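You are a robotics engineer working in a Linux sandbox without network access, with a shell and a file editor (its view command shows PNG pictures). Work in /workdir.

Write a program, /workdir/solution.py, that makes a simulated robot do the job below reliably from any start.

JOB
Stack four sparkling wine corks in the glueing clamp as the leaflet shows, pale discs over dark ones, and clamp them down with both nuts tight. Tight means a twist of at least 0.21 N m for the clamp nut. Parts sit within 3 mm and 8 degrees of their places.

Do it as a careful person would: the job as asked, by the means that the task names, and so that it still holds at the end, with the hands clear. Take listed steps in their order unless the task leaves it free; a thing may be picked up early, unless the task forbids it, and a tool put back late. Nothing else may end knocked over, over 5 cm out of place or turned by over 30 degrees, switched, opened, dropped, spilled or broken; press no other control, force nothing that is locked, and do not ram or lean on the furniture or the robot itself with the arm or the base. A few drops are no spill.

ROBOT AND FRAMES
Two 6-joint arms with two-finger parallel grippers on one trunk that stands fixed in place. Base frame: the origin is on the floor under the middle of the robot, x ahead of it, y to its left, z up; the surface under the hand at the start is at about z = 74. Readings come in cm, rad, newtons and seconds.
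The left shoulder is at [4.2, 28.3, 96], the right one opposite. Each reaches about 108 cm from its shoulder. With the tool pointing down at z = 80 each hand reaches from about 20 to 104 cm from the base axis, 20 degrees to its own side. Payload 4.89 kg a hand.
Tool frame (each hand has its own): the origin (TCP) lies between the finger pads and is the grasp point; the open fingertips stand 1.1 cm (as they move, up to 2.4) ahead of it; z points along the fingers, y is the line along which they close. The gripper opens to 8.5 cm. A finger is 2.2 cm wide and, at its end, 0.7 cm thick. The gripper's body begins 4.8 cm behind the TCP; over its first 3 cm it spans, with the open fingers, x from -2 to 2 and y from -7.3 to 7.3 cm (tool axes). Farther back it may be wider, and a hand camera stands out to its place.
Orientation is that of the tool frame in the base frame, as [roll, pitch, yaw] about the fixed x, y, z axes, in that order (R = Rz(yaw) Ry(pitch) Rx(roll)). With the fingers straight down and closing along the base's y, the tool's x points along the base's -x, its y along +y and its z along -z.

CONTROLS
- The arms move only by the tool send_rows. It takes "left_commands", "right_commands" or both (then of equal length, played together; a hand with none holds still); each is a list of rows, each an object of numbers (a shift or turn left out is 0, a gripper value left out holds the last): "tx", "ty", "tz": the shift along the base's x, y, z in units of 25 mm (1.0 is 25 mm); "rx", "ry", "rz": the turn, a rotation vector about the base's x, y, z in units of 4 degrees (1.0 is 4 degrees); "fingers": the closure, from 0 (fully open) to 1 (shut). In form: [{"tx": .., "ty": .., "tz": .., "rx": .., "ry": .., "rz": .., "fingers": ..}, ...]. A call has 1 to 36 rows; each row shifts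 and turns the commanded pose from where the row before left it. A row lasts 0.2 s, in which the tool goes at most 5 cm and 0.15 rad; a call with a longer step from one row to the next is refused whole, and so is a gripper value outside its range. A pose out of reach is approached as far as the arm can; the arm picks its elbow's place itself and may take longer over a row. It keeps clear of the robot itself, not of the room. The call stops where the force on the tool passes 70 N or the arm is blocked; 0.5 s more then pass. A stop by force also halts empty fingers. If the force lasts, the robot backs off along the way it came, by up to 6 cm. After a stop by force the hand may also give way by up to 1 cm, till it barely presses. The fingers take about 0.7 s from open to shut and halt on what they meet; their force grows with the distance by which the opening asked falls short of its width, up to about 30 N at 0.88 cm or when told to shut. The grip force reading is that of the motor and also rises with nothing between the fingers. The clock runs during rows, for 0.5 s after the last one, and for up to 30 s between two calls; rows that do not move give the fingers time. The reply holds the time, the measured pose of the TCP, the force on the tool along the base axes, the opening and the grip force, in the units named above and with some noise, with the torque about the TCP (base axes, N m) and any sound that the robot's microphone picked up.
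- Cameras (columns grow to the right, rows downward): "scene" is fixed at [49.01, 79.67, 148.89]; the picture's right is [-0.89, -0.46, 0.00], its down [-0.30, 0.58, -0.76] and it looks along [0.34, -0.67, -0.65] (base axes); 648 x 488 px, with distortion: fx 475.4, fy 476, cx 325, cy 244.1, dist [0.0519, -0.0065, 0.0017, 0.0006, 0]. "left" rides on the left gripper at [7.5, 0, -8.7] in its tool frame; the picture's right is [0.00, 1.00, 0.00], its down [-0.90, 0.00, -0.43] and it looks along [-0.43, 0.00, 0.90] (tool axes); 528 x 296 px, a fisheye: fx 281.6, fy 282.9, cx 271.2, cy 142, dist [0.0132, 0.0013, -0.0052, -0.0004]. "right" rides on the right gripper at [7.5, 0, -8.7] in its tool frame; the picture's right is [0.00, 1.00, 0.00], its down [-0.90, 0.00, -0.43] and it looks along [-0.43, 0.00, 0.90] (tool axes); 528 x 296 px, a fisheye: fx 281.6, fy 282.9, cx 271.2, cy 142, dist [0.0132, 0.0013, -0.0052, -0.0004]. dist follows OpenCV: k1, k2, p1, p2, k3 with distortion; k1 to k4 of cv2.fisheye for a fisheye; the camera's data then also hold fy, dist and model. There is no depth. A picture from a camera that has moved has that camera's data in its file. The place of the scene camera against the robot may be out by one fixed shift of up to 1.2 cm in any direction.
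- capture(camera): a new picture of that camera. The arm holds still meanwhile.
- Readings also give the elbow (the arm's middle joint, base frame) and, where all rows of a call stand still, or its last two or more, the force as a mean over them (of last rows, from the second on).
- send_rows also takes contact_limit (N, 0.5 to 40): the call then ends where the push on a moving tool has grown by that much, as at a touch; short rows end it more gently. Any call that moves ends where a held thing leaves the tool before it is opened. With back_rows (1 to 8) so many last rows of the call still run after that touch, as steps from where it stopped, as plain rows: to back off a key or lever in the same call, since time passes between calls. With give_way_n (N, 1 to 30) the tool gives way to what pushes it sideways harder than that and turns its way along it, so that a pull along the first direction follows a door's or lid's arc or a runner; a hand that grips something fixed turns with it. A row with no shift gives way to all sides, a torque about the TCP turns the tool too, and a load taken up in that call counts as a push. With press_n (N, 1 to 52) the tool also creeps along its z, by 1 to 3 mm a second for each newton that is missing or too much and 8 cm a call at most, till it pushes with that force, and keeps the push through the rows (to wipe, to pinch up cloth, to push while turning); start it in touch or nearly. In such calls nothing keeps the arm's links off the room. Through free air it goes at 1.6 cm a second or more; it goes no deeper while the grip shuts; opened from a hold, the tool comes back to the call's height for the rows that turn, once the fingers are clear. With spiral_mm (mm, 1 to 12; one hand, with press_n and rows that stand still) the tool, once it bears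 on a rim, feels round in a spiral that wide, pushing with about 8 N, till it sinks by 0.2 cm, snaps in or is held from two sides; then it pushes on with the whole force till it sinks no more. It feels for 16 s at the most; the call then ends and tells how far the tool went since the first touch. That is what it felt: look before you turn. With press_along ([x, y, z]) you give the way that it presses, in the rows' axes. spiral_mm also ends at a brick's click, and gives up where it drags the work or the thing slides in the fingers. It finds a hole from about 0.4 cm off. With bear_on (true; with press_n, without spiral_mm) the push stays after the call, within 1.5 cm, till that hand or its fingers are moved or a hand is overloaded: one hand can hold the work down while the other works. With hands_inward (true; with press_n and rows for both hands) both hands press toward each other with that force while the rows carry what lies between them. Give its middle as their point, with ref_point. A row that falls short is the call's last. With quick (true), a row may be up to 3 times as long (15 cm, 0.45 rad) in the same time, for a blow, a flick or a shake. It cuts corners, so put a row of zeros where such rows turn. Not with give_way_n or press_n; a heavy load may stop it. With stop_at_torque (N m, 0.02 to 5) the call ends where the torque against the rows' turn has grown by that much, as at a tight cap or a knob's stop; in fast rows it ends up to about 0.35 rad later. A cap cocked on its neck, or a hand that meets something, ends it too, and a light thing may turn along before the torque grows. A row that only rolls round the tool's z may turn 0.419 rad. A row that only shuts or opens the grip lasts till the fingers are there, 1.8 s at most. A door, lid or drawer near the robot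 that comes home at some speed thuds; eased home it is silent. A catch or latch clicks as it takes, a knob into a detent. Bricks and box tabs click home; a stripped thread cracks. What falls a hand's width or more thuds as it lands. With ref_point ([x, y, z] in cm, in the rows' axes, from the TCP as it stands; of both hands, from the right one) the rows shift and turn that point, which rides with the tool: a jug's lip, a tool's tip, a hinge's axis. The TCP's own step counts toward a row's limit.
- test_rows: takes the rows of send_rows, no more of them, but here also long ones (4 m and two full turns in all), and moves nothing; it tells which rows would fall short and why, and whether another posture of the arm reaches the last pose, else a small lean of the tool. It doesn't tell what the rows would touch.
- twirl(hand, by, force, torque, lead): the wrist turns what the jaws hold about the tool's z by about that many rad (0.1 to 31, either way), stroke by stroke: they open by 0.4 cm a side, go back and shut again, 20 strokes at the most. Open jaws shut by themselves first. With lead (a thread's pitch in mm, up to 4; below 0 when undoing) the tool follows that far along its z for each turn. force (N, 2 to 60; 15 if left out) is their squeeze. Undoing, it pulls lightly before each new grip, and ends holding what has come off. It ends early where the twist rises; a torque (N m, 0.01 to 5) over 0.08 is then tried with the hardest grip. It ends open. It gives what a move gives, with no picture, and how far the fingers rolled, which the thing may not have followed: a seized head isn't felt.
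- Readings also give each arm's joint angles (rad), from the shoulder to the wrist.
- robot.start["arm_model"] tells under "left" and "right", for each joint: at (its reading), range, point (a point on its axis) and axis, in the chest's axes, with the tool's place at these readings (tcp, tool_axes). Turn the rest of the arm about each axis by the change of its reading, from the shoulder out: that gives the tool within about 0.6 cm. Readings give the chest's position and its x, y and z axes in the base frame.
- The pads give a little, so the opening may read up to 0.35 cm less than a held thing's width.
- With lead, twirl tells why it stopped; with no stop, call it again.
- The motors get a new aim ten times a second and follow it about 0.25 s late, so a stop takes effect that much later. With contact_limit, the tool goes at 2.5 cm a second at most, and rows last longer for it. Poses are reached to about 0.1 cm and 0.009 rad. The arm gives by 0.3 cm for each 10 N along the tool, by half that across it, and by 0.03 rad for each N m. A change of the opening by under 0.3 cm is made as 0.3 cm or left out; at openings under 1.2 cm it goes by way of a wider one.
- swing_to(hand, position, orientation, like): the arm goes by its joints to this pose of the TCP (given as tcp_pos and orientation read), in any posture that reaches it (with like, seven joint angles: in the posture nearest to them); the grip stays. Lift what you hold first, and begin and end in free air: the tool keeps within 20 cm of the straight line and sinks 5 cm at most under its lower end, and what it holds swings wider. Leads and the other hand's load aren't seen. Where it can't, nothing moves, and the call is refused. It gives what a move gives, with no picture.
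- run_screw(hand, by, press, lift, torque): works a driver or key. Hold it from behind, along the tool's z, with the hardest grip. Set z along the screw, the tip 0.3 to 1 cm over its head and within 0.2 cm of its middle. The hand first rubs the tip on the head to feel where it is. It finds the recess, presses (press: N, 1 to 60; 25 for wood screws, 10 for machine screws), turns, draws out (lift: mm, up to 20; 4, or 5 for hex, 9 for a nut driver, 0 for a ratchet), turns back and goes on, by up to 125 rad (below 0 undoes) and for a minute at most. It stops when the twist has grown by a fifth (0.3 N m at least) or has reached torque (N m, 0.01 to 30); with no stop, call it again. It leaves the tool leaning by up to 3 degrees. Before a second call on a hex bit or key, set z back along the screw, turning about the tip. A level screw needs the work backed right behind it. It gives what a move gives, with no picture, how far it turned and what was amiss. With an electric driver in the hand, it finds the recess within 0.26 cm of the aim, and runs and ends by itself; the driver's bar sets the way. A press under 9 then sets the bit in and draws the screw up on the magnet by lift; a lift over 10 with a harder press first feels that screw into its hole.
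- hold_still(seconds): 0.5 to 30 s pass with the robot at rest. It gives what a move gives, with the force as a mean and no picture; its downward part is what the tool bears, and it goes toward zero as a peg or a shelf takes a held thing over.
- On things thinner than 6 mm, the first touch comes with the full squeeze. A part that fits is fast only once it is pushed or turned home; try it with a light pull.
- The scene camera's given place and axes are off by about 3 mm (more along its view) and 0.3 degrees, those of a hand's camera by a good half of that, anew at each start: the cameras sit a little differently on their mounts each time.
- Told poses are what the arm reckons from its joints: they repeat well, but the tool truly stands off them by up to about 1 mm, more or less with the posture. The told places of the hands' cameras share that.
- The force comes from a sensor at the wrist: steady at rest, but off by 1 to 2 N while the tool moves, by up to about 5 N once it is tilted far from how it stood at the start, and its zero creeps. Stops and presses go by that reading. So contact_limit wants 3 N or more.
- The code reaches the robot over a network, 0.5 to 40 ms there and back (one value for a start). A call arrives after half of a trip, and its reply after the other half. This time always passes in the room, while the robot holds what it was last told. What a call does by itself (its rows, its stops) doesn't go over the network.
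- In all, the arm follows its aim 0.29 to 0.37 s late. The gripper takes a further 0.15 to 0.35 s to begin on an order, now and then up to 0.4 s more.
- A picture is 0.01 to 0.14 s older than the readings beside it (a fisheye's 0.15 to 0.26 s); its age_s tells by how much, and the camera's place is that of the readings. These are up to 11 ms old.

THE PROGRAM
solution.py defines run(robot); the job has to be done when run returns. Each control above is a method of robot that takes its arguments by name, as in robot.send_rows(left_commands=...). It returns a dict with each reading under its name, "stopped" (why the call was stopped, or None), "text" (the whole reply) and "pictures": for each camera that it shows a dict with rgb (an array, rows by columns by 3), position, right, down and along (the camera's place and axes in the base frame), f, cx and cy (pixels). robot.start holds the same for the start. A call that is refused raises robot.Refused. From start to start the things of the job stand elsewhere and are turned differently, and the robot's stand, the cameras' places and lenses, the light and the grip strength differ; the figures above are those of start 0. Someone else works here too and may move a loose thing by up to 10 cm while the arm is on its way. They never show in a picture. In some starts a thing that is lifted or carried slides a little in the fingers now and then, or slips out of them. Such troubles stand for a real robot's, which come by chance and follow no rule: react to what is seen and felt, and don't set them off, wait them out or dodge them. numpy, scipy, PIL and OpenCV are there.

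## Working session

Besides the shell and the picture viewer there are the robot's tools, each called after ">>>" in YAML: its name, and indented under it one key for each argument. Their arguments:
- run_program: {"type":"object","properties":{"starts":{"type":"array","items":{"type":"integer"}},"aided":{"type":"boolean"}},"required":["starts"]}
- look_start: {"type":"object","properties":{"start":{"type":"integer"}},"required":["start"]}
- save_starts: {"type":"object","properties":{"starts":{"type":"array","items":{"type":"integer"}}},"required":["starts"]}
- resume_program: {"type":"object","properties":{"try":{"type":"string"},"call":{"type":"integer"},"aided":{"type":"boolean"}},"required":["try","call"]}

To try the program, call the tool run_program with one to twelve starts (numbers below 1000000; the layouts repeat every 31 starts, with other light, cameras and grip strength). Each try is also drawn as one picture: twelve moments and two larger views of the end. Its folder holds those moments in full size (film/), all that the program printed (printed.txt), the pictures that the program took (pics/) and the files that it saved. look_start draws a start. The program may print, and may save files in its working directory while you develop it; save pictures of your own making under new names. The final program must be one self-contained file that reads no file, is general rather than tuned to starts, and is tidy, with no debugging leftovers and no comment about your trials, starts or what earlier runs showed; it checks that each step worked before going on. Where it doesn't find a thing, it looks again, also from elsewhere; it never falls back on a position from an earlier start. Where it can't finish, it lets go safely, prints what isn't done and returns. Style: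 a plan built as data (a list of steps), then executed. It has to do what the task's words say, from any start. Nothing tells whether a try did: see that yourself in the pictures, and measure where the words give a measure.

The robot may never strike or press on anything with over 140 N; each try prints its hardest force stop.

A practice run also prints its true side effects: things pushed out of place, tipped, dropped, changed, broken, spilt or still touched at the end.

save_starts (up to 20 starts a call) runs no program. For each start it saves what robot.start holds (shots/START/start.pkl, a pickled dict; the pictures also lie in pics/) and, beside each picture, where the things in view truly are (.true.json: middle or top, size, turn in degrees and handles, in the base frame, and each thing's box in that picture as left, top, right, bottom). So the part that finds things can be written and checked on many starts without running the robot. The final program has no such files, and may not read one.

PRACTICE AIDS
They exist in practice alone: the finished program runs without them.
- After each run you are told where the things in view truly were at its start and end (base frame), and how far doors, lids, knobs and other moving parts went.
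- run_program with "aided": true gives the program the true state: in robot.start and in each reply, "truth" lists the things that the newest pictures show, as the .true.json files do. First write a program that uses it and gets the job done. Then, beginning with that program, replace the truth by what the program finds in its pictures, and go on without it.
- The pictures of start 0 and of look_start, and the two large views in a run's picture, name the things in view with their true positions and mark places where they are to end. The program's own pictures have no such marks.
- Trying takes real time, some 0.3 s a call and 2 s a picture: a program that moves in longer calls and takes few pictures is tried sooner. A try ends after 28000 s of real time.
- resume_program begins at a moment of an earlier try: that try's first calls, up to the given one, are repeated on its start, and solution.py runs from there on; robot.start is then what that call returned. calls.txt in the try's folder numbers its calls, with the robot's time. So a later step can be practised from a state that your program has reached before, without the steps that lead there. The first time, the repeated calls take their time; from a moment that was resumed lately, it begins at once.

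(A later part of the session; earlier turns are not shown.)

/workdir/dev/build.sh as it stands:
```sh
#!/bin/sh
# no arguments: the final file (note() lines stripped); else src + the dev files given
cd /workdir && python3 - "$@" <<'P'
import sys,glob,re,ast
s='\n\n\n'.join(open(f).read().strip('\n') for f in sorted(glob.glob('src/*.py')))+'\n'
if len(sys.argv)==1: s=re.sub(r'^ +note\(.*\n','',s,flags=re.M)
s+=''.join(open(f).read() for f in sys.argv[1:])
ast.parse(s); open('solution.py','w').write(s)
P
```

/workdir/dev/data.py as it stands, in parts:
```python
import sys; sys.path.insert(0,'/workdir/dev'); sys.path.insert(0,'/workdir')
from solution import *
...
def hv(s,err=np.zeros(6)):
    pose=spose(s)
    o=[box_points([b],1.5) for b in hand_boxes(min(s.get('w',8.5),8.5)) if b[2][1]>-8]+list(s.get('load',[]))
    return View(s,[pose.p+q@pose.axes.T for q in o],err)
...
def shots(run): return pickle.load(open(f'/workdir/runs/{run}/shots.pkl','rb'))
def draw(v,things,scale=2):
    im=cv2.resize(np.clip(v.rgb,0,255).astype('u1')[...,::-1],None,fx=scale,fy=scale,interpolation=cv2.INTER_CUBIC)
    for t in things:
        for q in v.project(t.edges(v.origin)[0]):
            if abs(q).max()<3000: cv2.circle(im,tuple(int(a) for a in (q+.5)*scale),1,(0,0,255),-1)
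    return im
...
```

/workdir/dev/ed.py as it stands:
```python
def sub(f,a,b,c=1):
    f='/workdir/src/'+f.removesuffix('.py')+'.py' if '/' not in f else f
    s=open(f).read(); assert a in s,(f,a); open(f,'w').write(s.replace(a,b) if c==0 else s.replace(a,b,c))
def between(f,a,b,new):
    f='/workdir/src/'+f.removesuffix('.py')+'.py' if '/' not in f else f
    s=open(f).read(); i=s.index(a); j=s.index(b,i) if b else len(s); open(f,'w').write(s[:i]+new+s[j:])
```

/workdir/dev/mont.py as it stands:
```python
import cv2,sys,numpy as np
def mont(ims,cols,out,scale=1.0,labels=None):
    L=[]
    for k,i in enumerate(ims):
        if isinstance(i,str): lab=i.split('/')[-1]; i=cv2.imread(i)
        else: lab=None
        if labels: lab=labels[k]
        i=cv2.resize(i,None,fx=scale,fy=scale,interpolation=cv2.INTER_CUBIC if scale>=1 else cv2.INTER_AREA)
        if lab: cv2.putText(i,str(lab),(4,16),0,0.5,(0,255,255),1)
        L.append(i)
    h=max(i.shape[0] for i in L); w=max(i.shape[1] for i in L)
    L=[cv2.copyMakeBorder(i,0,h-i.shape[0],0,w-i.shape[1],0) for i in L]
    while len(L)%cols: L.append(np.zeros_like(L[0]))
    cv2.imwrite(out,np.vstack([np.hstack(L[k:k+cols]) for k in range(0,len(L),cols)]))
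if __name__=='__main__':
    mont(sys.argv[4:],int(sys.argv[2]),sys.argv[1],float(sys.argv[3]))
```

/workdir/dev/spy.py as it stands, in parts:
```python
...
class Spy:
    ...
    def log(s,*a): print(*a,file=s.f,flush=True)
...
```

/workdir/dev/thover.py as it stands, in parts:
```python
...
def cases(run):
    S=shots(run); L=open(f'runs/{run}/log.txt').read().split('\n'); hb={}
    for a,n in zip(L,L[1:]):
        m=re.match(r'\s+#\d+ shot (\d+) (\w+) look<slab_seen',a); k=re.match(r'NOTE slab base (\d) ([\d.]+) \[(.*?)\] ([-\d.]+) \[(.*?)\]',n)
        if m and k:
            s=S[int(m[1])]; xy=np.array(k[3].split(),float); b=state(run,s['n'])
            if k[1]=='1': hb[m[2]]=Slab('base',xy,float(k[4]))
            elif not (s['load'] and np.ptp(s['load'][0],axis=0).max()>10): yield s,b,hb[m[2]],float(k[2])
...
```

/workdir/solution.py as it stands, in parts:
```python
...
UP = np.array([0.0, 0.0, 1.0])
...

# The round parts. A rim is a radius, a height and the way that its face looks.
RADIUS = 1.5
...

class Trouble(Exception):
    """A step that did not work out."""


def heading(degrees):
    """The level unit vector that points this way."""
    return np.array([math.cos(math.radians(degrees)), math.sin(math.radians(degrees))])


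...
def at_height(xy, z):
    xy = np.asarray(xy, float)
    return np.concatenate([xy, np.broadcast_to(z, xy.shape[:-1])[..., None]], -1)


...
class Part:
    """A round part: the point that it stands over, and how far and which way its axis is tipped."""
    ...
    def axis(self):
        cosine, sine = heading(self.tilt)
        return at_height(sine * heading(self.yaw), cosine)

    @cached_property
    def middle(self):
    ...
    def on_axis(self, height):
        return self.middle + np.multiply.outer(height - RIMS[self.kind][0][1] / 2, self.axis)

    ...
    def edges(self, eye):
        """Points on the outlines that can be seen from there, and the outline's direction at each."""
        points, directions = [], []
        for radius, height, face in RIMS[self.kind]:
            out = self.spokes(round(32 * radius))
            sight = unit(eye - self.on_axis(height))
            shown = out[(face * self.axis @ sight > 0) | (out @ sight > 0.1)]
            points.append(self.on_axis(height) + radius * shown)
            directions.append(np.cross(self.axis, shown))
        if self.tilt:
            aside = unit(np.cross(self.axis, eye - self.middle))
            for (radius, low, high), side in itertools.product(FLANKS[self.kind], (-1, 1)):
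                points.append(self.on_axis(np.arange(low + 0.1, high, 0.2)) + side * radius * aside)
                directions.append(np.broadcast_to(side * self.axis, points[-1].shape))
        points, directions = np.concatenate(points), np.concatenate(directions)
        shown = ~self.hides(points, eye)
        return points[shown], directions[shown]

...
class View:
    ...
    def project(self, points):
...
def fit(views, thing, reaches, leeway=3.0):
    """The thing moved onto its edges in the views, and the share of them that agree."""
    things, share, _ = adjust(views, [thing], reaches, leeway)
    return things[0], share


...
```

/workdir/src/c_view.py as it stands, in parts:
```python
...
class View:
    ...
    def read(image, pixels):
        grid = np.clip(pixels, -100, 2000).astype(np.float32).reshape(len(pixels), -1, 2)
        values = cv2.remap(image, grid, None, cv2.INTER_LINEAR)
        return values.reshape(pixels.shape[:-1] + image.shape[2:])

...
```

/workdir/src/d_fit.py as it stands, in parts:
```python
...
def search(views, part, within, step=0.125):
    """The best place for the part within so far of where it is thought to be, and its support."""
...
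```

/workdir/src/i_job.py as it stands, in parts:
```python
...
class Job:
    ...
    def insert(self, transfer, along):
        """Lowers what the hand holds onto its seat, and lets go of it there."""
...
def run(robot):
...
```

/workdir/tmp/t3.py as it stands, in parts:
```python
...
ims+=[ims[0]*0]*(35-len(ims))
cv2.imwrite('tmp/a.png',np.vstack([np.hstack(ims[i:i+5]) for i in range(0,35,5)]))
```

>>> run_program:
  starts: [66,75,62,65,70,88]
  aided: true

```text
start 66: the program ran to its end; ended at 2182 s after 1174 calls; force stops 0; side effects: none; picture: runs/032_start66/film.png
truly, at the start (base frame, cm): clamp base middle [81.8, 6.5, 79.5], turned -86.0 degrees; cork body middle [82.8, 41.7, 76.2], turned -102.0 degrees; dark cork disc middle [74.4, -14.9, 76.1], turned -77.0 degrees; pale cork disc middle [68.2, -16.3, 76.1], turned -77.0 degrees; press pad middle [86.1, -30.9, 75.2], turned 78.0 degrees; cork body middle [84.3, 48.7, 76.2], turned -102.0 degrees; dark cork disc middle [75.6, -20.4, 76.1], turned -77.0 degrees; pale cork disc middle [69.4, -21.8, 76.1], turned -77.0 degrees; press pad middle [98.8, -2.2, 75.2], turned 7.0 degrees; cork body middle [76.2, 43.0, 76.2], turned -102.0 degrees; dark cork disc middle [76.8, -25.9, 76.1], turned -77.0 degrees; pale cork disc middle [70.6, -27.2, 76.1], turned -77.0 degrees; press pad middle [94.6, 8.2, 75.2], turned 13.0 degrees; cork body middle [77.6, 50.1, 76.2], turned -102.0 degrees; dark cork disc middle [78.0, -31.3, 76.1], turned -77.0 degrees; pale cork disc middle [71.8, -32.7, 76.1], turned -77.0 degrees
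truly, at the end (base frame, cm): clamp base middle [81.8, 6.5, 79.5], turned -86.0 degrees; cork body middle [82.4, -1.9, 77.2], turned -97.0 degrees; press pad middle [82.5, -1.8, 81.4], turned -17.0 degrees; cork body middle [81.6, 9.3, 77.2], turned -98.0 degrees; press pad middle [81.1, 14.9, 81.4], turned 62.0 degrees; cork body middle [82.0, 3.7, 77.2], turned -101.0 degrees; press pad middle [81.6, 9.4, 81.4], turned -17.0 degrees; cork body middle [81.1, 14.9, 77.2], turned -99.0 degrees; press pad middle [81.9, 3.8, 81.4], turned 128.0 degrees; clamp bar middle [81.7, 6.6, 83.2], turned -86.0 degrees; clamp nut middle [103.9, 23.2, 75.5], turned -168.0 degrees; clamp nut middle [80.8, 19.3, 85.2], turned -37.0 degrees; disc board middle [73.1, -23.8, 74.9], turned -77.0 degrees
put a pad into cage 1: DROP pad
put a pad into cage 3: DROP pad
put a pad into cage 4: DROP pad
lay the bar on the pads: the part slipped out of the fingers
set a nut on stud 1: DROP nut
set a nut on stud 2: no loose nut is to be seen
set a nut on stud 2: no loose nut is to be seen
set a nut on stud 2: no loose nut is to be seen
set a nut on stud 2: no loose nut is to be seen
set a nut on stud 2: no loose nut is to be seen
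set a nut on stud 2: no loose nut is to be seen
set a nut on stud 2: no loose nut is to be seen
set a nut on stud 2: no loose nut is to be seen
Not done: set a nut on stud 2; run nut 1 down; run nut 2 down; tighten both nuts; take the hands clear
calls 1174 clock 2182.0 shots 314

start 75: the program ran to its end; ended at 2485 s after 1351 calls; force stops 0; side effects: none; picture: runs/032_start75/film.png
truly, at the start (base frame, cm): clamp base middle [83.0, 10.0, 79.5], turned -90.0 degrees; cork body middle [91.2, 38.8, 76.2], turned -92.0 degrees; dark cork disc middle [72.5, -13.9, 76.1], turned -83.0 degrees; pale cork disc middle [66.1, -14.7, 76.1], turned -83.0 degrees; press pad middle [99.6, -26.2, 75.2], turned -64.0 degrees; cork body middle [91.4, 46.0, 76.2], turned -92.0 degrees; dark cork disc middle [73.2, -19.5, 76.1], turned -83.0 degrees; pale cork disc middle [66.8, -20.2, 76.1], turned -83.0 degrees; press pad middle [97.4, 0.6, 75.2], turned -130.0 degrees; cork body middle [84.4, 39.0, 76.2], turned -92.0 degrees; dark cork disc middle [73.9, -25.0, 76.1], turned -83.0 degrees; pale cork disc middle [67.5, -25.8, 76.1], turned -83.0 degrees; press pad middle [93.7, -19.1, 75.2], turned -79.0 degrees; cork body middle [84.6, 46.2, 76.2], turned -92.0 degrees; dark cork disc middle [74.6, -30.6, 76.1], turned -83.0 degrees; pale cork disc middle [68.2, -31.4, 76.1], turned -83.0 degrees
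truly, at the end (base frame, cm): clamp base middle [83.0, 10.0, 79.5], turned -90.0 degrees; cork body middle [83.0, 1.6, 77.2], turned -91.0 degrees; dark cork disc middle [83.0, 18.4, 79.3], turned -84.0 degrees; pale cork disc middle [83.0, 18.4, 79.9], turned -85.0 degrees; press pad middle [83.0, 12.8, 81.4], turned -13.0 degrees; cork body middle [83.0, 12.8, 77.2], turned -91.0 degrees; dark cork disc middle [83.0, 12.8, 79.3], turned -82.0 degrees; pale cork disc middle [83.0, 12.8, 79.9], turned -82.0 degrees; press pad middle [83.1, 18.4, 81.4], turned -179.0 degrees; cork body middle [83.0, 7.2, 77.2], turned -91.0 degrees; dark cork disc middle [83.0, 7.2, 79.3], turned -82.0 degrees; pale cork disc middle [83.0, 1.6, 79.9], turned -83.0 degrees; press pad middle [83.1, 1.6, 81.4], turned 142.0 degrees; cork body middle [83.0, 18.4, 77.2], turned -91.0 degrees; dark cork disc middle [83.0, 1.6, 79.3], turned -84.0 degrees; pale cork disc middle [83.0, 7.2, 79.9], turned 18.0 degrees
put a pad into cage 2: DROP pad
put a pad into cage 3: DROP pad
put a pad into cage 4: DROP pad
lay the bar on the pads: DROP bar
lay the bar on the pads: the fingers met something on their way down to the bar
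lay the bar on the pads: the fingers met something on their way down to the bar
set a nut on stud 1: DROP nut
set a nut on stud 2: no loose nut is to be seen
set a nut on stud 2: no loose nut is to be seen
set a nut on stud 2: no loose nut is to be seen
set a nut on stud 2: no loose nut is to be seen
set a nut on stud 2: no loose nut is to be seen
set a nut on stud 2: no loose nut is to be seen
set a nut on stud 2: no loose nut is to be seen
set a nut on stud 2: no loose nut is to be seen
Not done: set a nut on stud 2; run nut 1 down; run nut 2 down; tighten both nuts; take the hands clear
calls 1351 clock 2484.8 shots 383

start 62: the program ran to its end; ended at 1913 s after 781 calls; force stops 0; side effects: none; picture: runs/032_start62/film.png
truly, at the start (base frame, cm): clamp base middle [77.8, 15.3, 79.5], turned 89.0 degrees; cork body middle [84.0, 43.1, 76.2], turned -91.0 degrees; dark cork disc middle [75.9, -13.7, 76.1], turned -75.0 degrees; pale cork disc middle [69.8, -15.3, 76.1], turned -75.0 degrees; press pad middle [93.6, -15.2, 75.2], turned 124.0 degrees; cork body middle [84.2, 50.3, 76.2], turned -91.0 degrees; dark cork disc middle [77.4, -19.1, 76.1], turned -75.0 degrees; pale cork disc middle [71.2, -20.7, 76.1], turned -75.0 degrees; press pad middle [78.5, -43.7, 75.2], turned -112.0 degrees; cork body middle [77.2, 43.3, 76.2], turned -91.0 degrees; dark cork disc middle [78.8, -24.5, 76.1], turned -75.0 degrees; pale cork disc middle [72.6, -26.2, 76.1], turned -75.0 degrees; press pad middle [90.5, 8.1, 75.2], turned 135.0 degrees; cork body middle [77.4, 50.5, 76.2], turned -91.0 degrees; dark cork disc middle [80.2, -29.9, 76.1], turned -75.0 degrees; pale cork disc middle [74.0, -31.6, 76.1], turned -75.0 degrees
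truly, at the end (base frame, cm): clamp base middle [77.8, 15.3, 79.5], turned 89.0 degrees; cork body middle [77.6, 6.9, 77.2], turned -92.0 degrees; dark cork disc middle [78.0, 23.7, 79.3], turned -75.0 degrees; pale cork disc middle [78.0, 23.7, 79.9], turned -75.0 degrees; press pad middle [77.9, 18.0, 81.4], turned 101.0 degrees; cork body middle [78.0, 23.7, 77.2], turned -92.0 degrees; dark cork disc middle [77.9, 18.1, 79.3], turned -116.0 degrees; pale cork disc middle [77.9, 18.1, 79.9], turned -75.0 degrees; press pad middle [77.6, 6.9, 81.3], turned 144.0 degrees; cork body middle [77.8, 12.4, 77.2], turned -93.0 degrees; dark cork disc middle [77.7, 12.5, 79.3], turned -76.0 degrees; pale cork disc middle [77.5, 6.9, 79.8], turned -76.0 degrees; press pad middle [77.7, 12.5, 81.3], turned 178.0 degrees; cork body middle [77.9, 18.1, 77.2], turned -93.0 degrees; dark cork disc middle [77.6, 6.9, 79.3], turned -75.0 degrees; pale cork disc middle [77.7, 12.5, 79.9], turned 22.0 degrees
put a pad into cage 1: DROP pad
put a pad into cage 2: DROP pad
put a pad into cage 3: DROP pad
put a pad into cage 3: there is no clear way for the hand
put a pad into cage 3: there is no clear way for the hand
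lay the bar on the pads: DROP bar
set a nut on stud 1: DROP nut
Done: four corks are stacked and both nuts are tight.
calls 781 clock 1913.2 shots 195

start 65: the program ran to its end; ended at 2814 s after 1406 calls; force stops 0; side effects: none; picture: runs/032_start65/film.png
truly, at the start (base frame, cm): clamp base middle [79.7, 9.4, 79.5], turned -81.0 degrees; cork body middle [76.8, 41.8, 76.2], turned -84.0 degrees; dark cork disc middle [78.2, -16.3, 76.1], turned -91.0 degrees; pale cork disc middle [71.8, -16.1, 76.1], turned -91.0 degrees; press pad middle [95.1, -10.5, 75.2], turned 137.0 degrees; cork body middle [76.1, 49.0, 76.2], turned -84.0 degrees; dark cork disc middle [78.0, -21.8, 76.1], turned -91.0 degrees; pale cork disc middle [71.6, -21.7, 76.1], turned -91.0 degrees; press pad middle [89.5, -2.1, 75.2], turned 98.0 degrees; cork body middle [70.1, 41.2, 76.2], turned -84.0 degrees; dark cork disc middle [77.9, -27.4, 76.1], turned -91.0 degrees; pale cork disc middle [71.5, -27.3, 76.1], turned -91.0 degrees; press pad middle [85.8, -18.6, 75.2], turned -171.0 degrees; cork body middle [69.4, 48.3, 76.2], turned -84.0 degrees; dark cork disc middle [77.7, -33.0, 76.1], turned -91.0 degrees; pale cork disc middle [71.3, -32.9, 76.1], turned -91.0 degrees
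truly, at the end (base frame, cm): clamp base middle [79.7, 9.4, 79.5], turned -81.0 degrees; cork body middle [81.1, 1.1, 77.2], turned -81.0 degrees; press pad middle [79.3, 12.2, 81.4], turned -125.0 degrees; cork body middle [79.2, 12.1, 77.2], turned -83.0 degrees; pale cork disc middle [80.2, 6.6, 79.9], turned -93.0 degrees; press pad middle [80.2, 6.6, 81.4], turned 87.0 degrees; cork body middle [80.1, 6.6, 77.2], turned -83.0 degrees; dark cork disc middle [81.1, 1.1, 79.3], turned -93.0 degrees; press pad middle [78.3, 17.7, 81.4], turned 178.0 degrees; cork body middle [78.4, 17.6, 77.2], turned -85.0 degrees; pale cork disc middle [79.2, 12.1, 79.9], turned 156.0 degrees; press pad middle [81.1, 1.1, 81.4], turned -81.0 degrees; clamp bar middle [79.7, 9.3, 83.2], turned -81.0 degrees; clamp nut middle [102.5, 12.4, 74.7], turned 108.0 degrees; clamp nut middle [77.7, 22.0, 85.2], turned -41.0 degrees; body tray middle [73.1, 45.1, 74.7], turned -84.0 degrees
put a pad into cage 1: DROP pad
put a pad into cage 2: the part slipped out of the fingers
put a pad into cage 3: DROP pad
put a pad into cage 4: no loose pad is to be seen
put a pad into cage 4: the pad is not where it was
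lay the bar on the pads: DROP bar
set a nut on stud 2: DROP nut
set a nut on stud 2: no loose nut is to be seen
set a nut on stud 2: no loose nut is to be seen
set a nut on stud 2: no loose nut is to be seen
set a nut on stud 2: no loose nut is to be seen
set a nut on stud 2: the fingers did not shut on the nut
set a nut on stud 2: no loose nut is to be seen
set a nut on stud 2: no loose nut is to be seen
Not done: set a nut on stud 2; run nut 1 down; run nut 2 down; tighten both nuts; take the hands clear
calls 1406 clock 2814.1 shots 414

start 70: the program ran to its end; ended at 1813 s after 711 calls; force stops 0; side effects: none; picture: runs/032_start70/film.png
truly, at the start (base frame, cm): clamp base middle [82.3, 11.1, 79.5], turned -90.0 degrees; cork body middle [83.8, 45.1, 76.2], turned -66.0 degrees; dark cork disc middle [76.1, -11.4, 76.1], turned -83.0 degrees; pale cork disc middle [69.7, -12.1, 76.1], turned -83.0 degrees; press pad middle [92.5, 12.1, 75.2], turned -135.0 degrees; cork body middle [80.8, 51.6, 76.2], turned -66.0 degrees; dark cork disc middle [76.8, -16.9, 76.1], turned -83.0 degrees; pale cork disc middle [70.4, -17.7, 76.1], turned -83.0 degrees; press pad middle [69.2, 7.6, 75.2], turned 3.0 degrees; cork body middle [77.6, 42.3, 76.2], turned -66.0 degrees; dark cork disc middle [77.5, -22.5, 76.1], turned -83.0 degrees; pale cork disc middle [71.1, -23.3, 76.1], turned -83.0 degrees; press pad middle [73.6, -41.9, 75.2], turned 171.0 degrees; cork body middle [74.6, 48.8, 76.2], turned -66.0 degrees; dark cork disc middle [78.1, -28.0, 76.1], turned -83.0 degrees; pale cork disc middle [71.8, -28.8, 76.1], turned -83.0 degrees
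truly, at the end (base frame, cm): clamp base middle [82.3, 11.2, 79.5], turned -89.0 degrees; cork body middle [82.3, 8.4, 77.2], turned -65.0 degrees; dark cork disc middle [82.2, 19.5, 79.3], turned -82.0 degrees; pale cork disc middle [82.2, 19.5, 79.8], turned -79.0 degrees; press pad middle [82.4, 2.7, 81.4], turned -56.0 degrees; cork body middle [82.2, 19.6, 77.2], turned -66.0 degrees; dark cork disc middle [82.2, 14.0, 79.3], turned -82.0 degrees; pale cork disc middle [82.2, 13.9, 79.8], turned -78.0 degrees; press pad middle [82.2, 19.5, 81.3], turned 36.0 degrees; cork body middle [82.4, 2.8, 77.2], turned -66.0 degrees; dark cork disc middle [82.3, 8.3, 79.3], turned -82.0 degrees; pale cork disc middle [82.3, 8.3, 79.9], turned -82.0 degrees; press pad middle [82.3, 8.3, 81.3], turned -16.0 degrees; cork body middle [82.2, 13.9, 77.2], turned -66.0 degrees; dark cork disc middle [82.3, 2.8, 79.3], turned -81.0 degrees; pale cork disc middle [82.3, 2.7, 79.9], turned -81.0 degrees
put a pad into cage 1: DROP pad
put a pad into cage 2: DROP pad
put a pad into cage 3: DROP pad
set a nut on stud 1: DROP nut
Done: four corks are stacked and both nuts are tight.
calls 711 clock 1812.8 shots 167

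start 88: the program ran to its end; ended at 1818 s after 703 calls; force stops 0; side effects: none; picture: runs/032_start88/film.png
truly, at the start (base frame, cm): clamp base middle [84.4, 12.0, 79.5], turned -90.0 degrees; cork body middle [89.3, 43.4, 76.2], turned -85.0 degrees; dark cork disc middle [76.2, -13.2, 76.1], turned -74.0 degrees; pale cork disc middle [70.0, -14.9, 76.1], turned -74.0 degrees; press pad middle [78.3, -41.3, 75.2], turned -30.0 degrees; cork body middle [88.7, 50.5, 76.2], turned -85.0 degrees; dark cork disc middle [77.7, -18.6, 76.1], turned -74.0 degrees; pale cork disc middle [71.5, -20.3, 76.1], turned -74.0 degrees; press pad middle [71.6, 7.4, 75.2], turned 45.0 degrees; cork body middle [82.5, 42.8, 76.2], turned -85.0 degrees; dark cork disc middle [79.2, -24.0, 76.1], turned -74.0 degrees; pale cork disc middle [73.0, -25.7, 76.1], turned -74.0 degrees; press pad middle [66.7, -3.9, 75.2], turned 90.0 degrees; cork body middle [81.9, 50.0, 76.2], turned -85.0 degrees; dark cork disc middle [80.7, -29.4, 76.1], turned -74.0 degrees; pale cork disc middle [74.5, -31.1, 76.1], turned -74.0 degrees
truly, at the end (base frame, cm): clamp base middle [84.4, 12.0, 79.5], turned -90.0 degrees; cork body middle [84.4, 9.2, 77.2], turned -86.0 degrees; dark cork disc middle [84.3, 20.4, 79.3], turned -73.0 degrees; pale cork disc middle [84.4, 20.4, 79.8], turned -71.0 degrees; press pad middle [84.4, 3.6, 81.4], turned 39.0 degrees; cork body middle [84.4, 20.4, 77.2], turned -86.0 degrees; dark cork disc middle [84.4, 14.8, 79.3], turned -100.0 degrees; pale cork disc middle [84.4, 14.8, 79.8], turned -72.0 degrees; press pad middle [84.5, 9.2, 81.3], turned -106.0 degrees; cork body middle [84.4, 3.6, 77.2], turned -57.0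 degrees; dark cork disc middle [84.4, 3.6, 79.3], turned -72.0 degrees; pale cork disc middle [84.4, 9.2, 79.9], turned -104.0 degrees; press pad middle [84.3, 20.4, 81.3], turned 120.0 degrees; cork body middle [84.4, 14.8, 77.2], turned -84.0 degrees; dark cork disc middle [84.4, 9.2, 79.3], turned -160.0 degrees; pale cork disc middle [84.4, 3.6, 79.9], turned -176.0 degrees
put a body into cage 4: the body is not where it was
put a pad into cage 1: DROP pad
put a pad into cage 2: DROP pad
put a pad into cage 3: DROP pad
set a nut on stud 1: DROP nut
Done: four corks are stacked and both nuts are tight.
calls 703 clock 1817.9 shots 165
```

```bash
cd /workdir && for s in 66 75 65; do echo "== $s"; awk '/DROP nut/{f=1} f' runs/032_start$s/log.txt | grep "NOTE\|TROUBLE" | grep -v "NOTE gauge\|NOTE slab" | head -36 | cut -c1-140; done; echo == 62; grep -n -B12 -A3 "no clear way" runs/032_start62/log.txt | cut -c1-190
```

```text
== 66
NOTE DROP nut lift 6 11 [94.62 23.26 82.5 ] [97.17 23.52 82.88]
TROUBLE DROP nut
NOTE survey ['nut']
NOTE survey ['nut']
NOTE part nut 0.84 1.0 0.78 [ 0.02 -0.09]
NOTE short 0.14
TROUBLE no loose nut is to be seen
NOTE survey ['nut']
NOTE inspect nut [83.53 20.8 ] -> nut [83.51 20.26 75.  ] 22 55.51 0.09
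NOTE survey ['nut']
TROUBLE no loose nut is to be seen
NOTE survey ['nut']
NOTE inspect nut [83.62 20.9 ] -> nut [84.73 21.9  75.  ] 90 -0.73 0.17
NOTE survey ['nut']
TROUBLE no loose nut is to be seen
NOTE survey ['nut']
NOTE inspect nut [83.85 20.83] -> nut [84.76 22.03 75.  ] 90 11.61 0.16
NOTE survey ['nut']
TROUBLE no loose nut is to be seen
NOTE survey ['nut']
NOTE inspect nut [83.83 20.69] -> nut [83.3  21.08 75.  ] 90 89.61 0.18
NOTE survey ['nut']
TROUBLE no loose nut is to be seen
NOTE survey ['nut']
NOTE inspect nut [83.8  20.86] -> nut [84.88 22.3  75.  ] 90 1.0 0.18
NOTE survey ['nut']
TROUBLE no loose nut is to be seen
NOTE survey ['nut']
NOTE inspect nut [83.64 20.82] -> nut [84.21 19.53 75.  ] 90 0.52 0.15
NOTE survey ['nut']
TROUBLE no loose nut is to be seen
NOTE survey ['nut']
NOTE inspect nut [83.54 20.84] -> nut [81.88 20.9  75.  ] 22 322.79 0.17
NOTE survey ['nut']
TROUBLE no loose nut is to be seen
== 75
NOTE DROP nut lift 7 12 [92.32 20.09 82.52] [91.83 20.48 83.3 ]
TROUBLE DROP nut
NOTE inspect nut [103.09  22.02] -> nut [103.24  22.92  74.  ] 90 118.13 0.2
NOTE survey ['nut']
NOTE inspect nut [102.98  21.82] -> nut [103.29  22.83  74.  ] 90 120.81 0.21
NOTE survey ['nut']
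NOTE part nut 0.82 1.0 0.86 [-0.05 -0.02]
NOTE short 0.52
NOTE spiral 0.14 [-0.02  0.04]
TROUBLE no loose nut is to be seen
NOTE inspect nut [103.    21.86] -> nut [103.06  22.73  74.  ] 90 19.73 0.1
NOTE survey ['nut']
NOTE survey ['nut']
TROUBLE no loose nut is to be seen
NOTE inspect nut [102.97  21.77] -> nut [102.97  22.81  74.  ] 90 17.55 0.11
NOTE survey ['nut']
NOTE inspect nut [102.84  22.18] -> nut [101.88  21.46  74.  ] 90 36.7 0.07
NOTE survey ['nut']
TROUBLE no loose nut is to be seen
NOTE inspect nut [102.81  21.87] -> nut [103.21  23.45  74.  ] 90 154.59 0.16
NOTE survey ['nut']
NOTE inspect nut [102.81  21.97] -> nut [103.09  23.41  74.  ] 22 161.12 0.16
NOTE survey ['nut']
TROUBLE no loose nut is to be seen
NOTE inspect nut [103.04  21.81] -> nut [103.63  22.77  74.  ] 0 0.0 0.0
NOTE inspect nut [87.25 25.75] -> nut [86.58 25.08 75.  ] 90 -2.66 0.28
NOTE survey ['nut']
NOTE inspect nut [102.93  21.79] -> nut [103.46  22.75  74.  ] 0 0.0 0.0
NOTE survey ['nut']
TROUBLE no loose nut is to be seen
NOTE inspect nut [102.92  21.79] -> nut [102.92  23.3   74.  ] 22 112.66 0.18
NOTE survey ['nut']
NOTE inspect nut [103.11  21.96] -> nut [103.1   23.56  74.  ] 22 171.6 0.17
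NOTE survey ['nut']
TROUBLE no loose nut is to be seen
NOTE inspect nut [102.96  21.8 ] -> nut [102.9   23.28  74.  ] 22 106.55 0.18
== 65
NOTE DROP nut lift 5 10 [90.6  11.69 82.53] [91.36 12.76 83.39]
TROUBLE DROP nut
NOTE inspect nut [101.58  12.55] -> nut [101.66  12.95  74.  ] 22 337.4 0.19
NOTE inspect nut [79.17 25.32] -> nut [80.65 25.37 75.  ] 90 4.7 0.23
NOTE inspect nut [79.3  24.67] -> nut [78.63 23.74 75.  ] 90 107.47 0.05
NOTE survey ['nut']
NOTE inspect nut [101.44  12.37] -> nut [101.54  12.1   74.  ] 90 59.56 0.15
NOTE survey ['nut']
TROUBLE no loose nut is to be seen
NOTE inspect nut [101.55  12.47] -> nut [101.76  13.26  74.  ] 22 301.44 0.19
NOTE inspect nut [79.4 25.2] -> nut [80.04 26.35 74.  ] 22 234.3 0.18
NOTE survey ['nut']
NOTE inspect nut [101.3   12.39] -> nut [101.86  13.04  74.  ] 90 124.06 0.21
NOTE survey ['nut']
TROUBLE no loose nut is to be seen
NOTE inspect nut [101.57  12.61] -> nut [101.85  13.06  74.  ] 22 326.19 0.22
NOTE inspect nut [79.3  25.27] -> nut [79.8  26.51 75.  ] 22 283.16 0.19
NOTE inspect nut [79.14 24.46] -> nut [78.17 23.04 75.  ] 0 0.0 0.06
NOTE survey ['nut']
NOTE inspect nut [101.6   12.45] -> nut [101.49  13.68  74.  ] 22 108.56 0.15
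NOTE survey ['nut']
TROUBLE no loose nut is to be seen
NOTE inspect nut [101.4  12.8] -> nut [101.36  12.1   74.  ] 90 62.44 0.16
NOTE inspect nut [79.19 24.65] -> nut [78.55 23.72 75.  ] 90 104.28 0.07
NOTE inspect nut [79.14 25.31] -> nut [79.72 26.49 75.  ] 22 290.08 0.16
NOTE survey ['nut']
NOTE inspect nut [101.29  12.43] -> nut [102.34  12.5   74.  ] 0 0.0 0.0
NOTE survey ['nut']
TROUBLE no loose nut is to be seen
NOTE inspect nut [101.69  12.63] -> nut [101.77  13.31  74.  ] 22 301.77 0.21
NOTE inspect nut [79.08 25.38] -> nut [80.04 26.36 74.  ] 22 250.63 0.14
NOTE inspect nut [79.23 24.65] -> nut [78.65 23.82 75.  ] 90 99.67 0.06
NOTE survey ['nut']
NOTE inspect nut [101.6   12.38] -> nut [101.66  13.25  74.  ] 90 104.45 0.18
NOTE inspect nut [81.06 41.71] -> nut [81.37 42.52 74.4 ] 90 5.6 0.46
NOTE survey []
== 62
456-  #351 t753.1 l lift<back_out<clear_off<sits 2r  [77.66, 12.62, 88.39] y88.3 l-0.2 F[-0.6, 0.6, -0.4] g0.0 w5.49
457-  #352 t754.3 l move<lift<back_out<clear_off 3r  [77.67, 12.61, 88.38] y88.3 l0.0 F[-0.2, 0.1, -0.7] g0.1 w5.49
458-  #353 t755.6 l move<travel<go<gauge 3r  [77.9, 12.39, 89.01] y88.3 l-0.2 F[-0.3, 0.1, -0.5] g0.1 w5.49
459-  #354 shot 95 left look<slab_seen<slab_below<gauge
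460-NOTE slab base 2 1.0 [77.77 15.4 ] 88.33 [-0.16  0.19]
461-  #355 t759.7 l feel<gauge<sits<install 17r contact_limit=6.0 [77.71, 12.62, 82.73] y88.8 l0.3 F[-0.7, 0.1, 0.1] g0.1 w5.49
462-  #356 t761.2 l grip<gauge<sits<install 1r  [77.71, 12.62, 82.73] y88.8 l0.3 F[-0.6, 0.0, 0.1] g0.0 w2.49
463-NOTE gauge -2.8 80.2 2.5 2.49
464-  #357 t762.6 l grip<release<back_out<sits 1r  [77.71, 12.62, 82.73] y88.8 l0.3 F[-0.5, 0.0, 0.3] g0.1 w5.49
465-  #358 t763.7 l lift<back_out<sits<install 2r  [77.7, 12.63, 88.37] y88.8 l0.3 F[-0.3, -0.1, -0.7] g0.2 w5.49
466-  #359 t765.0 l move<lift<back_out<sits 3r  [77.7, 12.62, 88.37] y88.8 l0.3 F[-0.5, 0.0, -0.4] g0.2 w5.49
467-  #360 t768.7 l move<travel<go<take 15r  [41.94, 45.91, 102.06] y-0.0 l-0.1 F[-0.6, 0.4, 0.0] g0.1 w5.49
468:TROUBLE there is no clear way for the hand
469-  #361 t775.3 l move<travel<go<survey 10r  [70.1, 46.07, 97.05] y-0.0 l-0.1 F[-0.4, 0.0, -0.3] g0.0 w8.48
470-  #362 shot 96 left look<survey<recover<perform
471-  #363 t777.5 l move<travel<go<survey 7r  [84.94, 36.99, 97.0] y0.1 l9.9 F[-1.2, 0.1, -0.8] g0.0 w8.48
--
509-  #395 t849.5 l move<lift<back_out<clear_off 3r  [77.77, 12.63, 88.32] y88.2 l-0.1 F[-0.6, 0.0, -0.8] g0.0 w5.49
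510-  #396 t850.8 l move<travel<go<gauge 3r  [77.82, 12.35, 89.01] y88.6 l0.2 F[-0.8, 0.0, -0.7] g0.0 w5.49
511-  #397 shot 110 left look<slab_seen<slab_below<gauge
512-NOTE slab base 2 1.0 [77.78 15.42] 88.35 [-0.13  0.23]
513-  #398 t854.9 l feel<gauge<sits<install 17r contact_limit=6.0 [77.72, 12.55, 82.78] y88.6 l-0.2 F[-1.0, 0.1, -0.5] g0.1 w5.49
514-  #399 t856.1 l grip<gauge<sits<install 1r  [77.72, 12.55, 82.78] y88.6 l-0.2 F[-0.8, 0.2, -0.5] g0.0 w2.49
515-NOTE gauge -2.8 80.2 2.5 2.49
516-  #400 t857.6 l grip<release<back_out<sits 1r  [77.72, 12.55, 82.78] y88.6 l-0.2 F[-0.9, 0.2, -0.5] g0.1 w5.49
517-  #401 t858.6 l lift<back_out<sits<install 2r  [77.72, 12.59, 88.31] y88.6 l-0.3 F[-0.7, 0.4, -1.1] g0.0 w5.49
518-  #402 t859.9 l move<lift<back_out<sits 3r  [77.72, 12.6, 88.47] y88.6 l-0.2 F[-0.7, 0.4, -0.9] g0.0 w5.49
519-  #403 t863.6 l move<travel<go<take 15r  [41.93, 45.94, 101.94] y-0.3 l-0.0 F[-0.3, 0.3, -0.7] g0.0 w5.49
520-  #404 t865.7 r grip<travel<go<take 1r  [38.08, -26.99, 101.99] y-0.2 l-0.1 F[0.7, -0.7, -0.8] g0.0 w4.12
521:TROUBLE there is no clear way for the hand
522-  #405 t872.2 l move<travel<go<survey 10r  [70.03, 45.98, 97.0] y-0.3 l-0.0 F[-0.7, 0.3, -0.6] g0.1 w8.48
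523-  #406 shot 111 left look<survey<recover<perform
524-  #407 t874.3 l move<travel<go<survey 7r  [85.07, 37.04, 96.98] y0.1 l10.0 F[-0.8, 0.4, -1.1] g0.1 w8.48
```

```bash
cd /workdir && cat > tmp/t7.py <<'E'
import sys; sys.path.insert(0,'/workdir/dev')
from data import *
ims=[]
for run in('032_start66','032_start75','032_start65'):
    S=shots(run); L=open(f'runs/{run}/log.txt').read().split('DROP nut')[1]
    import re
    n0=int(re.search(r'#(\d+)',open(f'runs/{run}/log.txt').read().split('TROUBLE DROP nut')[1]).group(1))
    A=[s for s in S if s['n']>n0]
    print(run,[(t['centre'],t['tilt']) for s in A[:12] for t in s['truth'] or () if 'nut' in t['name']][:6])
    pick=[A[1],A[2]]+([s for s in A if 'inspect' in s['name']][:3] if run!='032_start66' else A[7:10])
    for s in pick+[A[3]]:
        im=np.array(s['rgb'],'u1')[...,::-1].copy(); cv2.putText(im,f"{run[-2:]} {s['n']} {s['name'][:14]} {s['tcp'].round()}",(4,14),0,.45,(0,0,255),1); ims.append(im)
cv2.imwrite('tmp/a.png',np.vstack([np.hstack(ims[i:i+3]) for i in range(0,18,3)]))
E
python3 tmp/t7.py
```

```text
032_start66 []
032_start75 []
032_start65 []
```

View /workdir/tmp/a.png

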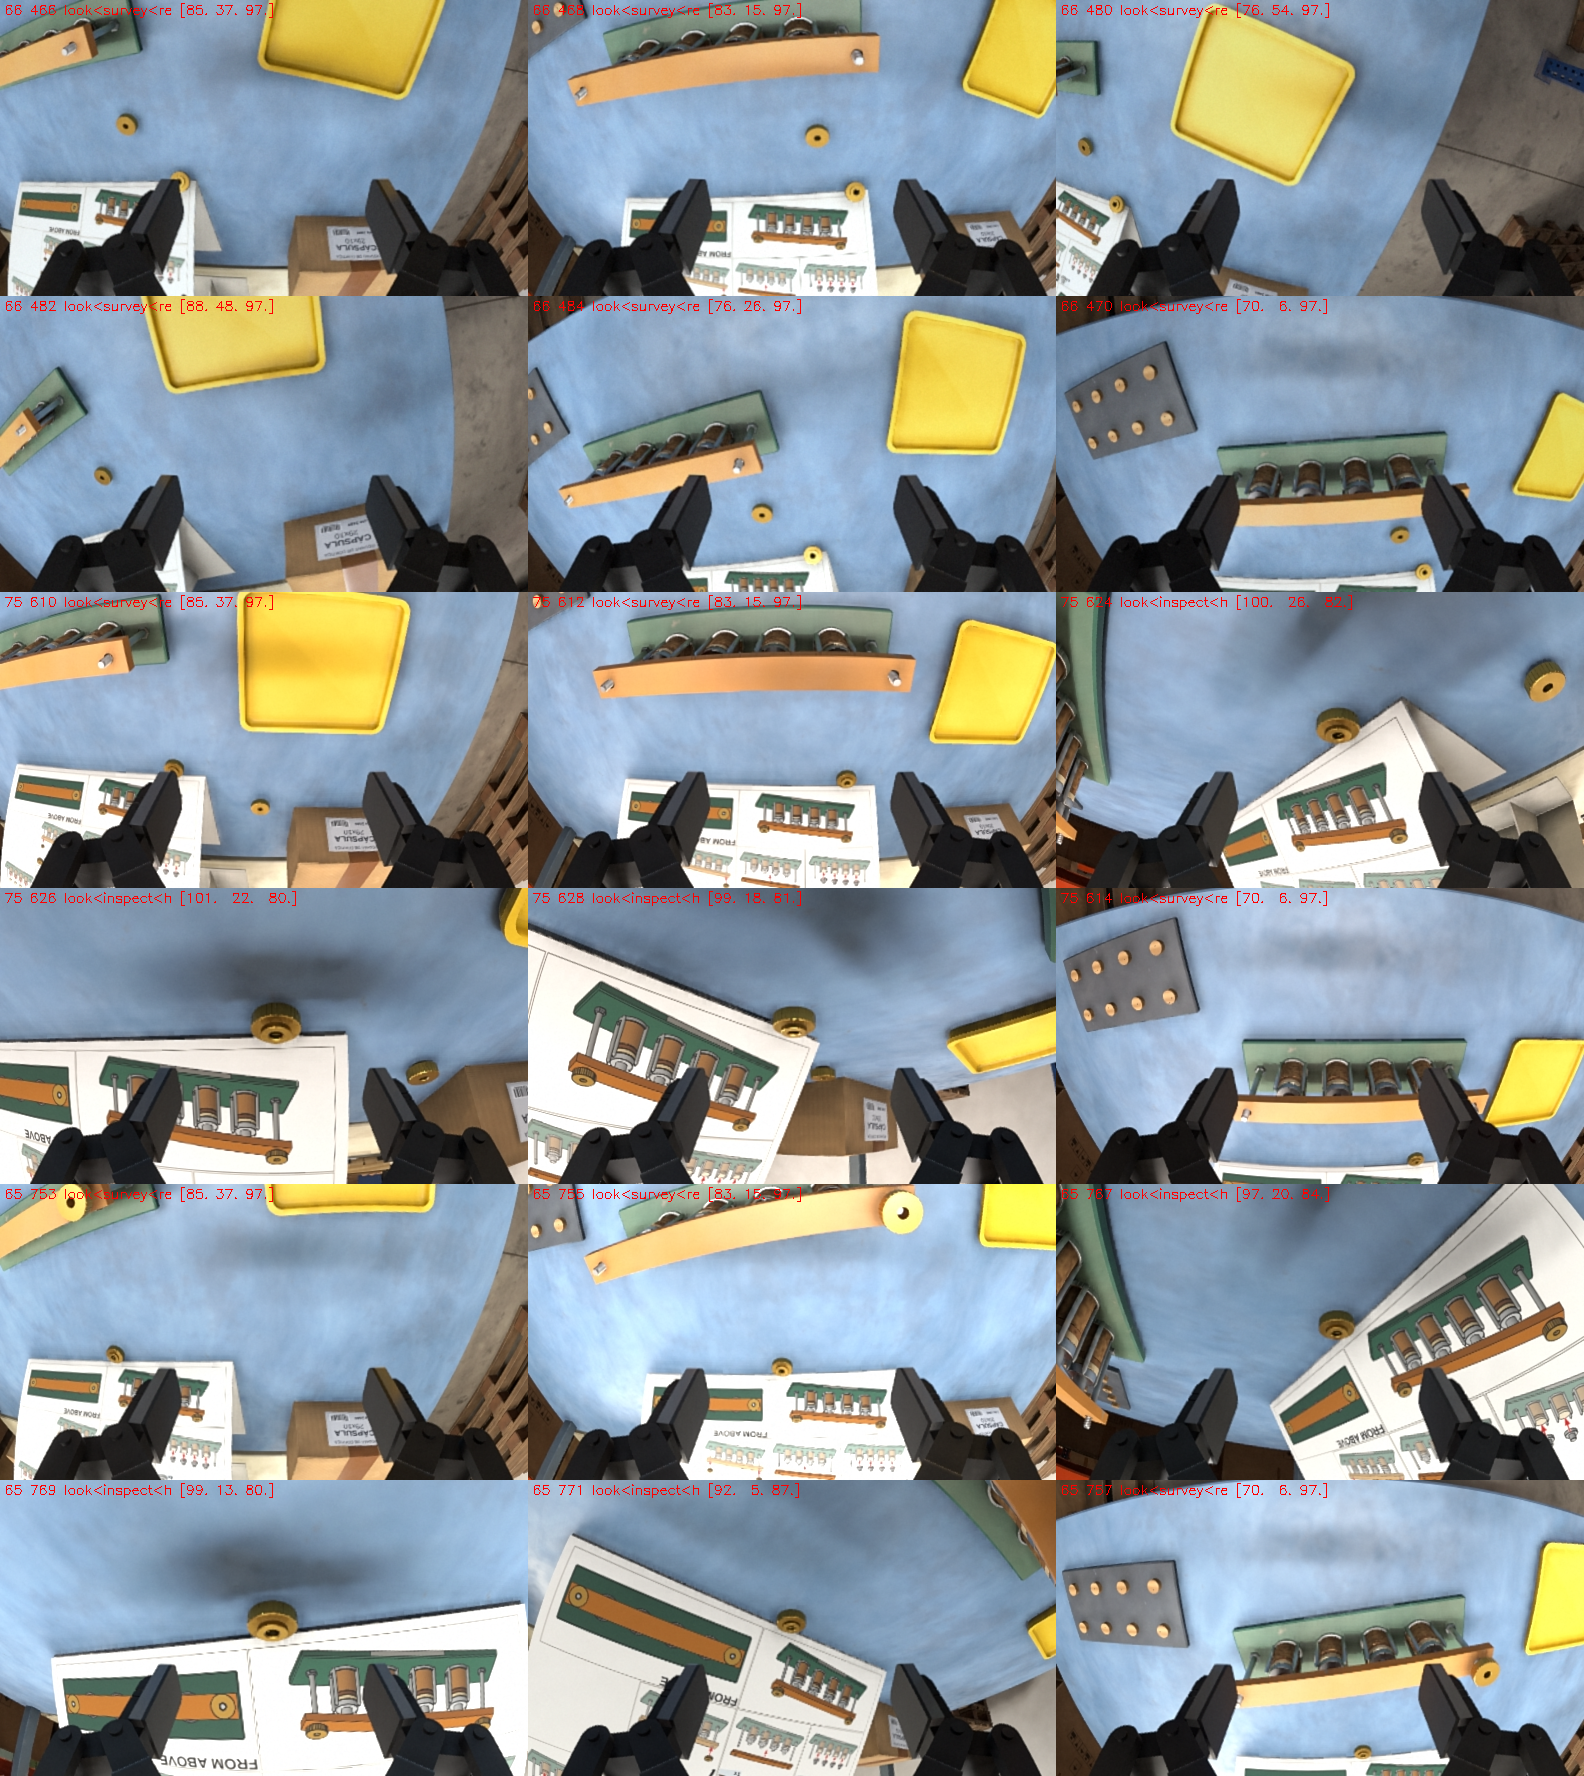

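```bash
cd /workdir && cat > tmp/ed9g.py <<'E'
import sys; sys.path.insert(0,'/workdir/dev')
from ed import *
between('a_head','# The round parts.','class Trouble','''# The round parts, each made of pieces with a radius, a foot and a top; the widest comes first.
RADIUS = 1.5
HOLE_RADIUS = 0.43
SHINY = ("pad", "nut")
PIECES = {"body": [(RADIUS, 0.0, 3.6)], "dark disc": [(RADIUS, 0.0, 0.6)], "pale disc": [(RADIUS, 0.0, 0.6)],
          "pad": [(RADIUS, 0.0, 0.9), (0.7, 0.9, 2.4)], "nut": [(RADIUS, 0.5, 1.4), (0.8, 0.0, 0.5)]}
HEIGHT = {kind: max(top for _, _, top in pieces) for kind, pieces in PIECES.items()}
FACE = {kind: pieces[0][2] for kind, pieces in PIECES.items()}
WAIST = {kind: sum(pieces[0][1:]) / 2 for kind, pieces in PIECES.items()}

# A rim is a radius, a height and the way that its face looks.
RIMS = {kind: [(RADIUS, pieces[0][2], 1), (RADIUS, pieces[0][1], -1)] for kind, pieces in PIECES.items()}
RIMS["pad"].append((PIECES["pad"][1][0], HEIGHT["pad"], 1))
RIMS["nut"] += [(PIECES["nut"][1][0], 0.0, -1), (HOLE_RADIUS, HEIGHT["nut"], 1), (HOLE_RADIUS, 0.0, -1)]

# The tilts at which a fallen part comes to rest: leaning on something, on its side, or upside down.
REST_TILTS = {"body": (20, 60, 90), "dark disc": (20, 38, 56), "pale disc": (20, 38, 56), "pad": (22, 118, 180),
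              "nut": (22, 90, 180)}


''')
sub('a_head','''        cosine, sine = heading(self.tilt)
        half = RIMS[self.kind][0][1] / 2
        return self.p + UP * max(radius * sine - (height - half) * cosine for radius, height, _ in RIMS[self.kind])
''','''        (cosine, sine), waist = heading(self.tilt), WAIST[self.kind]
        return self.p + UP * max(radius * sine - (height - waist) * cosine for radius, height, _ in RIMS[self.kind])
''')
sub('a_head','height - RIMS[self.kind][0][1] / 2, self.axis)','height - WAIST[self.kind], self.axis)')
sub('a_head','FLANKS[self.kind]','PIECES[self.kind]')
E
python3 tmp/ed9g.py; grep -n "RIMS\|FLANGE\|BOSS_RADIUS\|FLANKS" src/*.py | grep -v "^src/a_head"; sh dev/build.sh /dev/null
cat > tmp/t8.py <<'E'
import sys; sys.path.insert(0,'/workdir/dev')
from data import *
import solution as so, re
sets=[]
for run,xy in(('032_start75',(103.2,22.0)),('032_start65',(102.5,12.4))):
    S=shots(run); n0=int(re.search(r'#(\d+)',open(f'runs/{run}/log.txt').read().split('TROUBLE DROP nut')[1]).group(1))
    A=[s for s in S if s['n']>n0 and 'inspect' in s['name']][:3]; sets.append(([hv(s,s['err']) for s in A],xy))
def setm(hub,hr,R=1.5):
    so.PIECES['nut'][:]=[(R,hub,1.4),(hr,0.,hub)]; so.WAIST['nut']=(hub+1.4)/2
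    so.RIMS['nut'][:]=[(R,1.4,1),(R,hub,-1),(hr,0.,-1),(.43,1.4,1),(.43,0.,-1)]
for hub in(.3,.4,.5,.6,.7):
    row=[]
    for hr in(.7,.75,.8,.85,.9,.95):
        setm(hub,hr); row.append('/'.join('%.2f'%search(V,search(V,Part('nut',at_height(xy,74.),180),1.5)[0],.15,.05)[1] for V,xy in sets))
    print(hub,row)
setm(.5,.8); ims=[]
for V,xy in sets:
    p=search(V,Part('nut',at_height(xy,74.),180),1.5)[0]; p=fit(V,p,(4,2))[0]; print(p.p)
    for v in V:
        c=(v.project(p.middle)*6).astype(int); im=np.pad(draw(v,[p],6),((240,240),(240,240),(0,0))); ims.append(im[c[1]:c[1]+480,c[0]:c[0]+480])
cv2.imwrite('tmp/a.png',np.vstack([np.hstack(ims[:3]),np.hstack(ims[3:])]))
E
python3 tmp/t8.py
```

```text
src/e_survey.py:72:    face = part.on_axis(RIMS[part.kind][0][1]) + 0.95 * part.spokes(16)
src/e_survey.py:159:        tops = [SEAT[stack[-1]] + RIMS[stack[-1]][0][1] if stack else SEAT["body"] + 1.0 for stack in self.stacks]
src/e_survey.py:227:        for xy in itertools.islice(filter(self.may_lie, rings(chart(views, floor + RIMS[kind][0][1]))), 60):
src/i_job.py:272:        self.clear_off(kind, along, seat.foot + (seat.size[2] if kind == "bar" else RIMS[kind][0][1]) + 0.1)
0.3 ['0.67/0.69', '0.67/0.70', '0.69/0.71', '0.71/0.71', '0.71/0.71', '0.70/0.70']
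0.4 ['0.69/0.73', '0.70/0.74', '0.72/0.76', '0.74/0.76', '0.73/0.75', '0.74/0.74']
0.5 ['0.72/0.73', '0.72/0.74', '0.74/0.75', '0.75/0.76', '0.75/0.76', '0.75/0.75']
0.6 ['0.68/0.69', '0.68/0.69', '0.69/0.71', '0.70/0.73', '0.71/0.73', '0.72/0.72']
0.7 ['0.63/0.64', '0.62/0.64', '0.62/0.65', '0.63/0.66', '0.63/0.68', '0.63/0.68']
[103.9   22.24  74.  ]
[102.41  12.43  74.  ]
```

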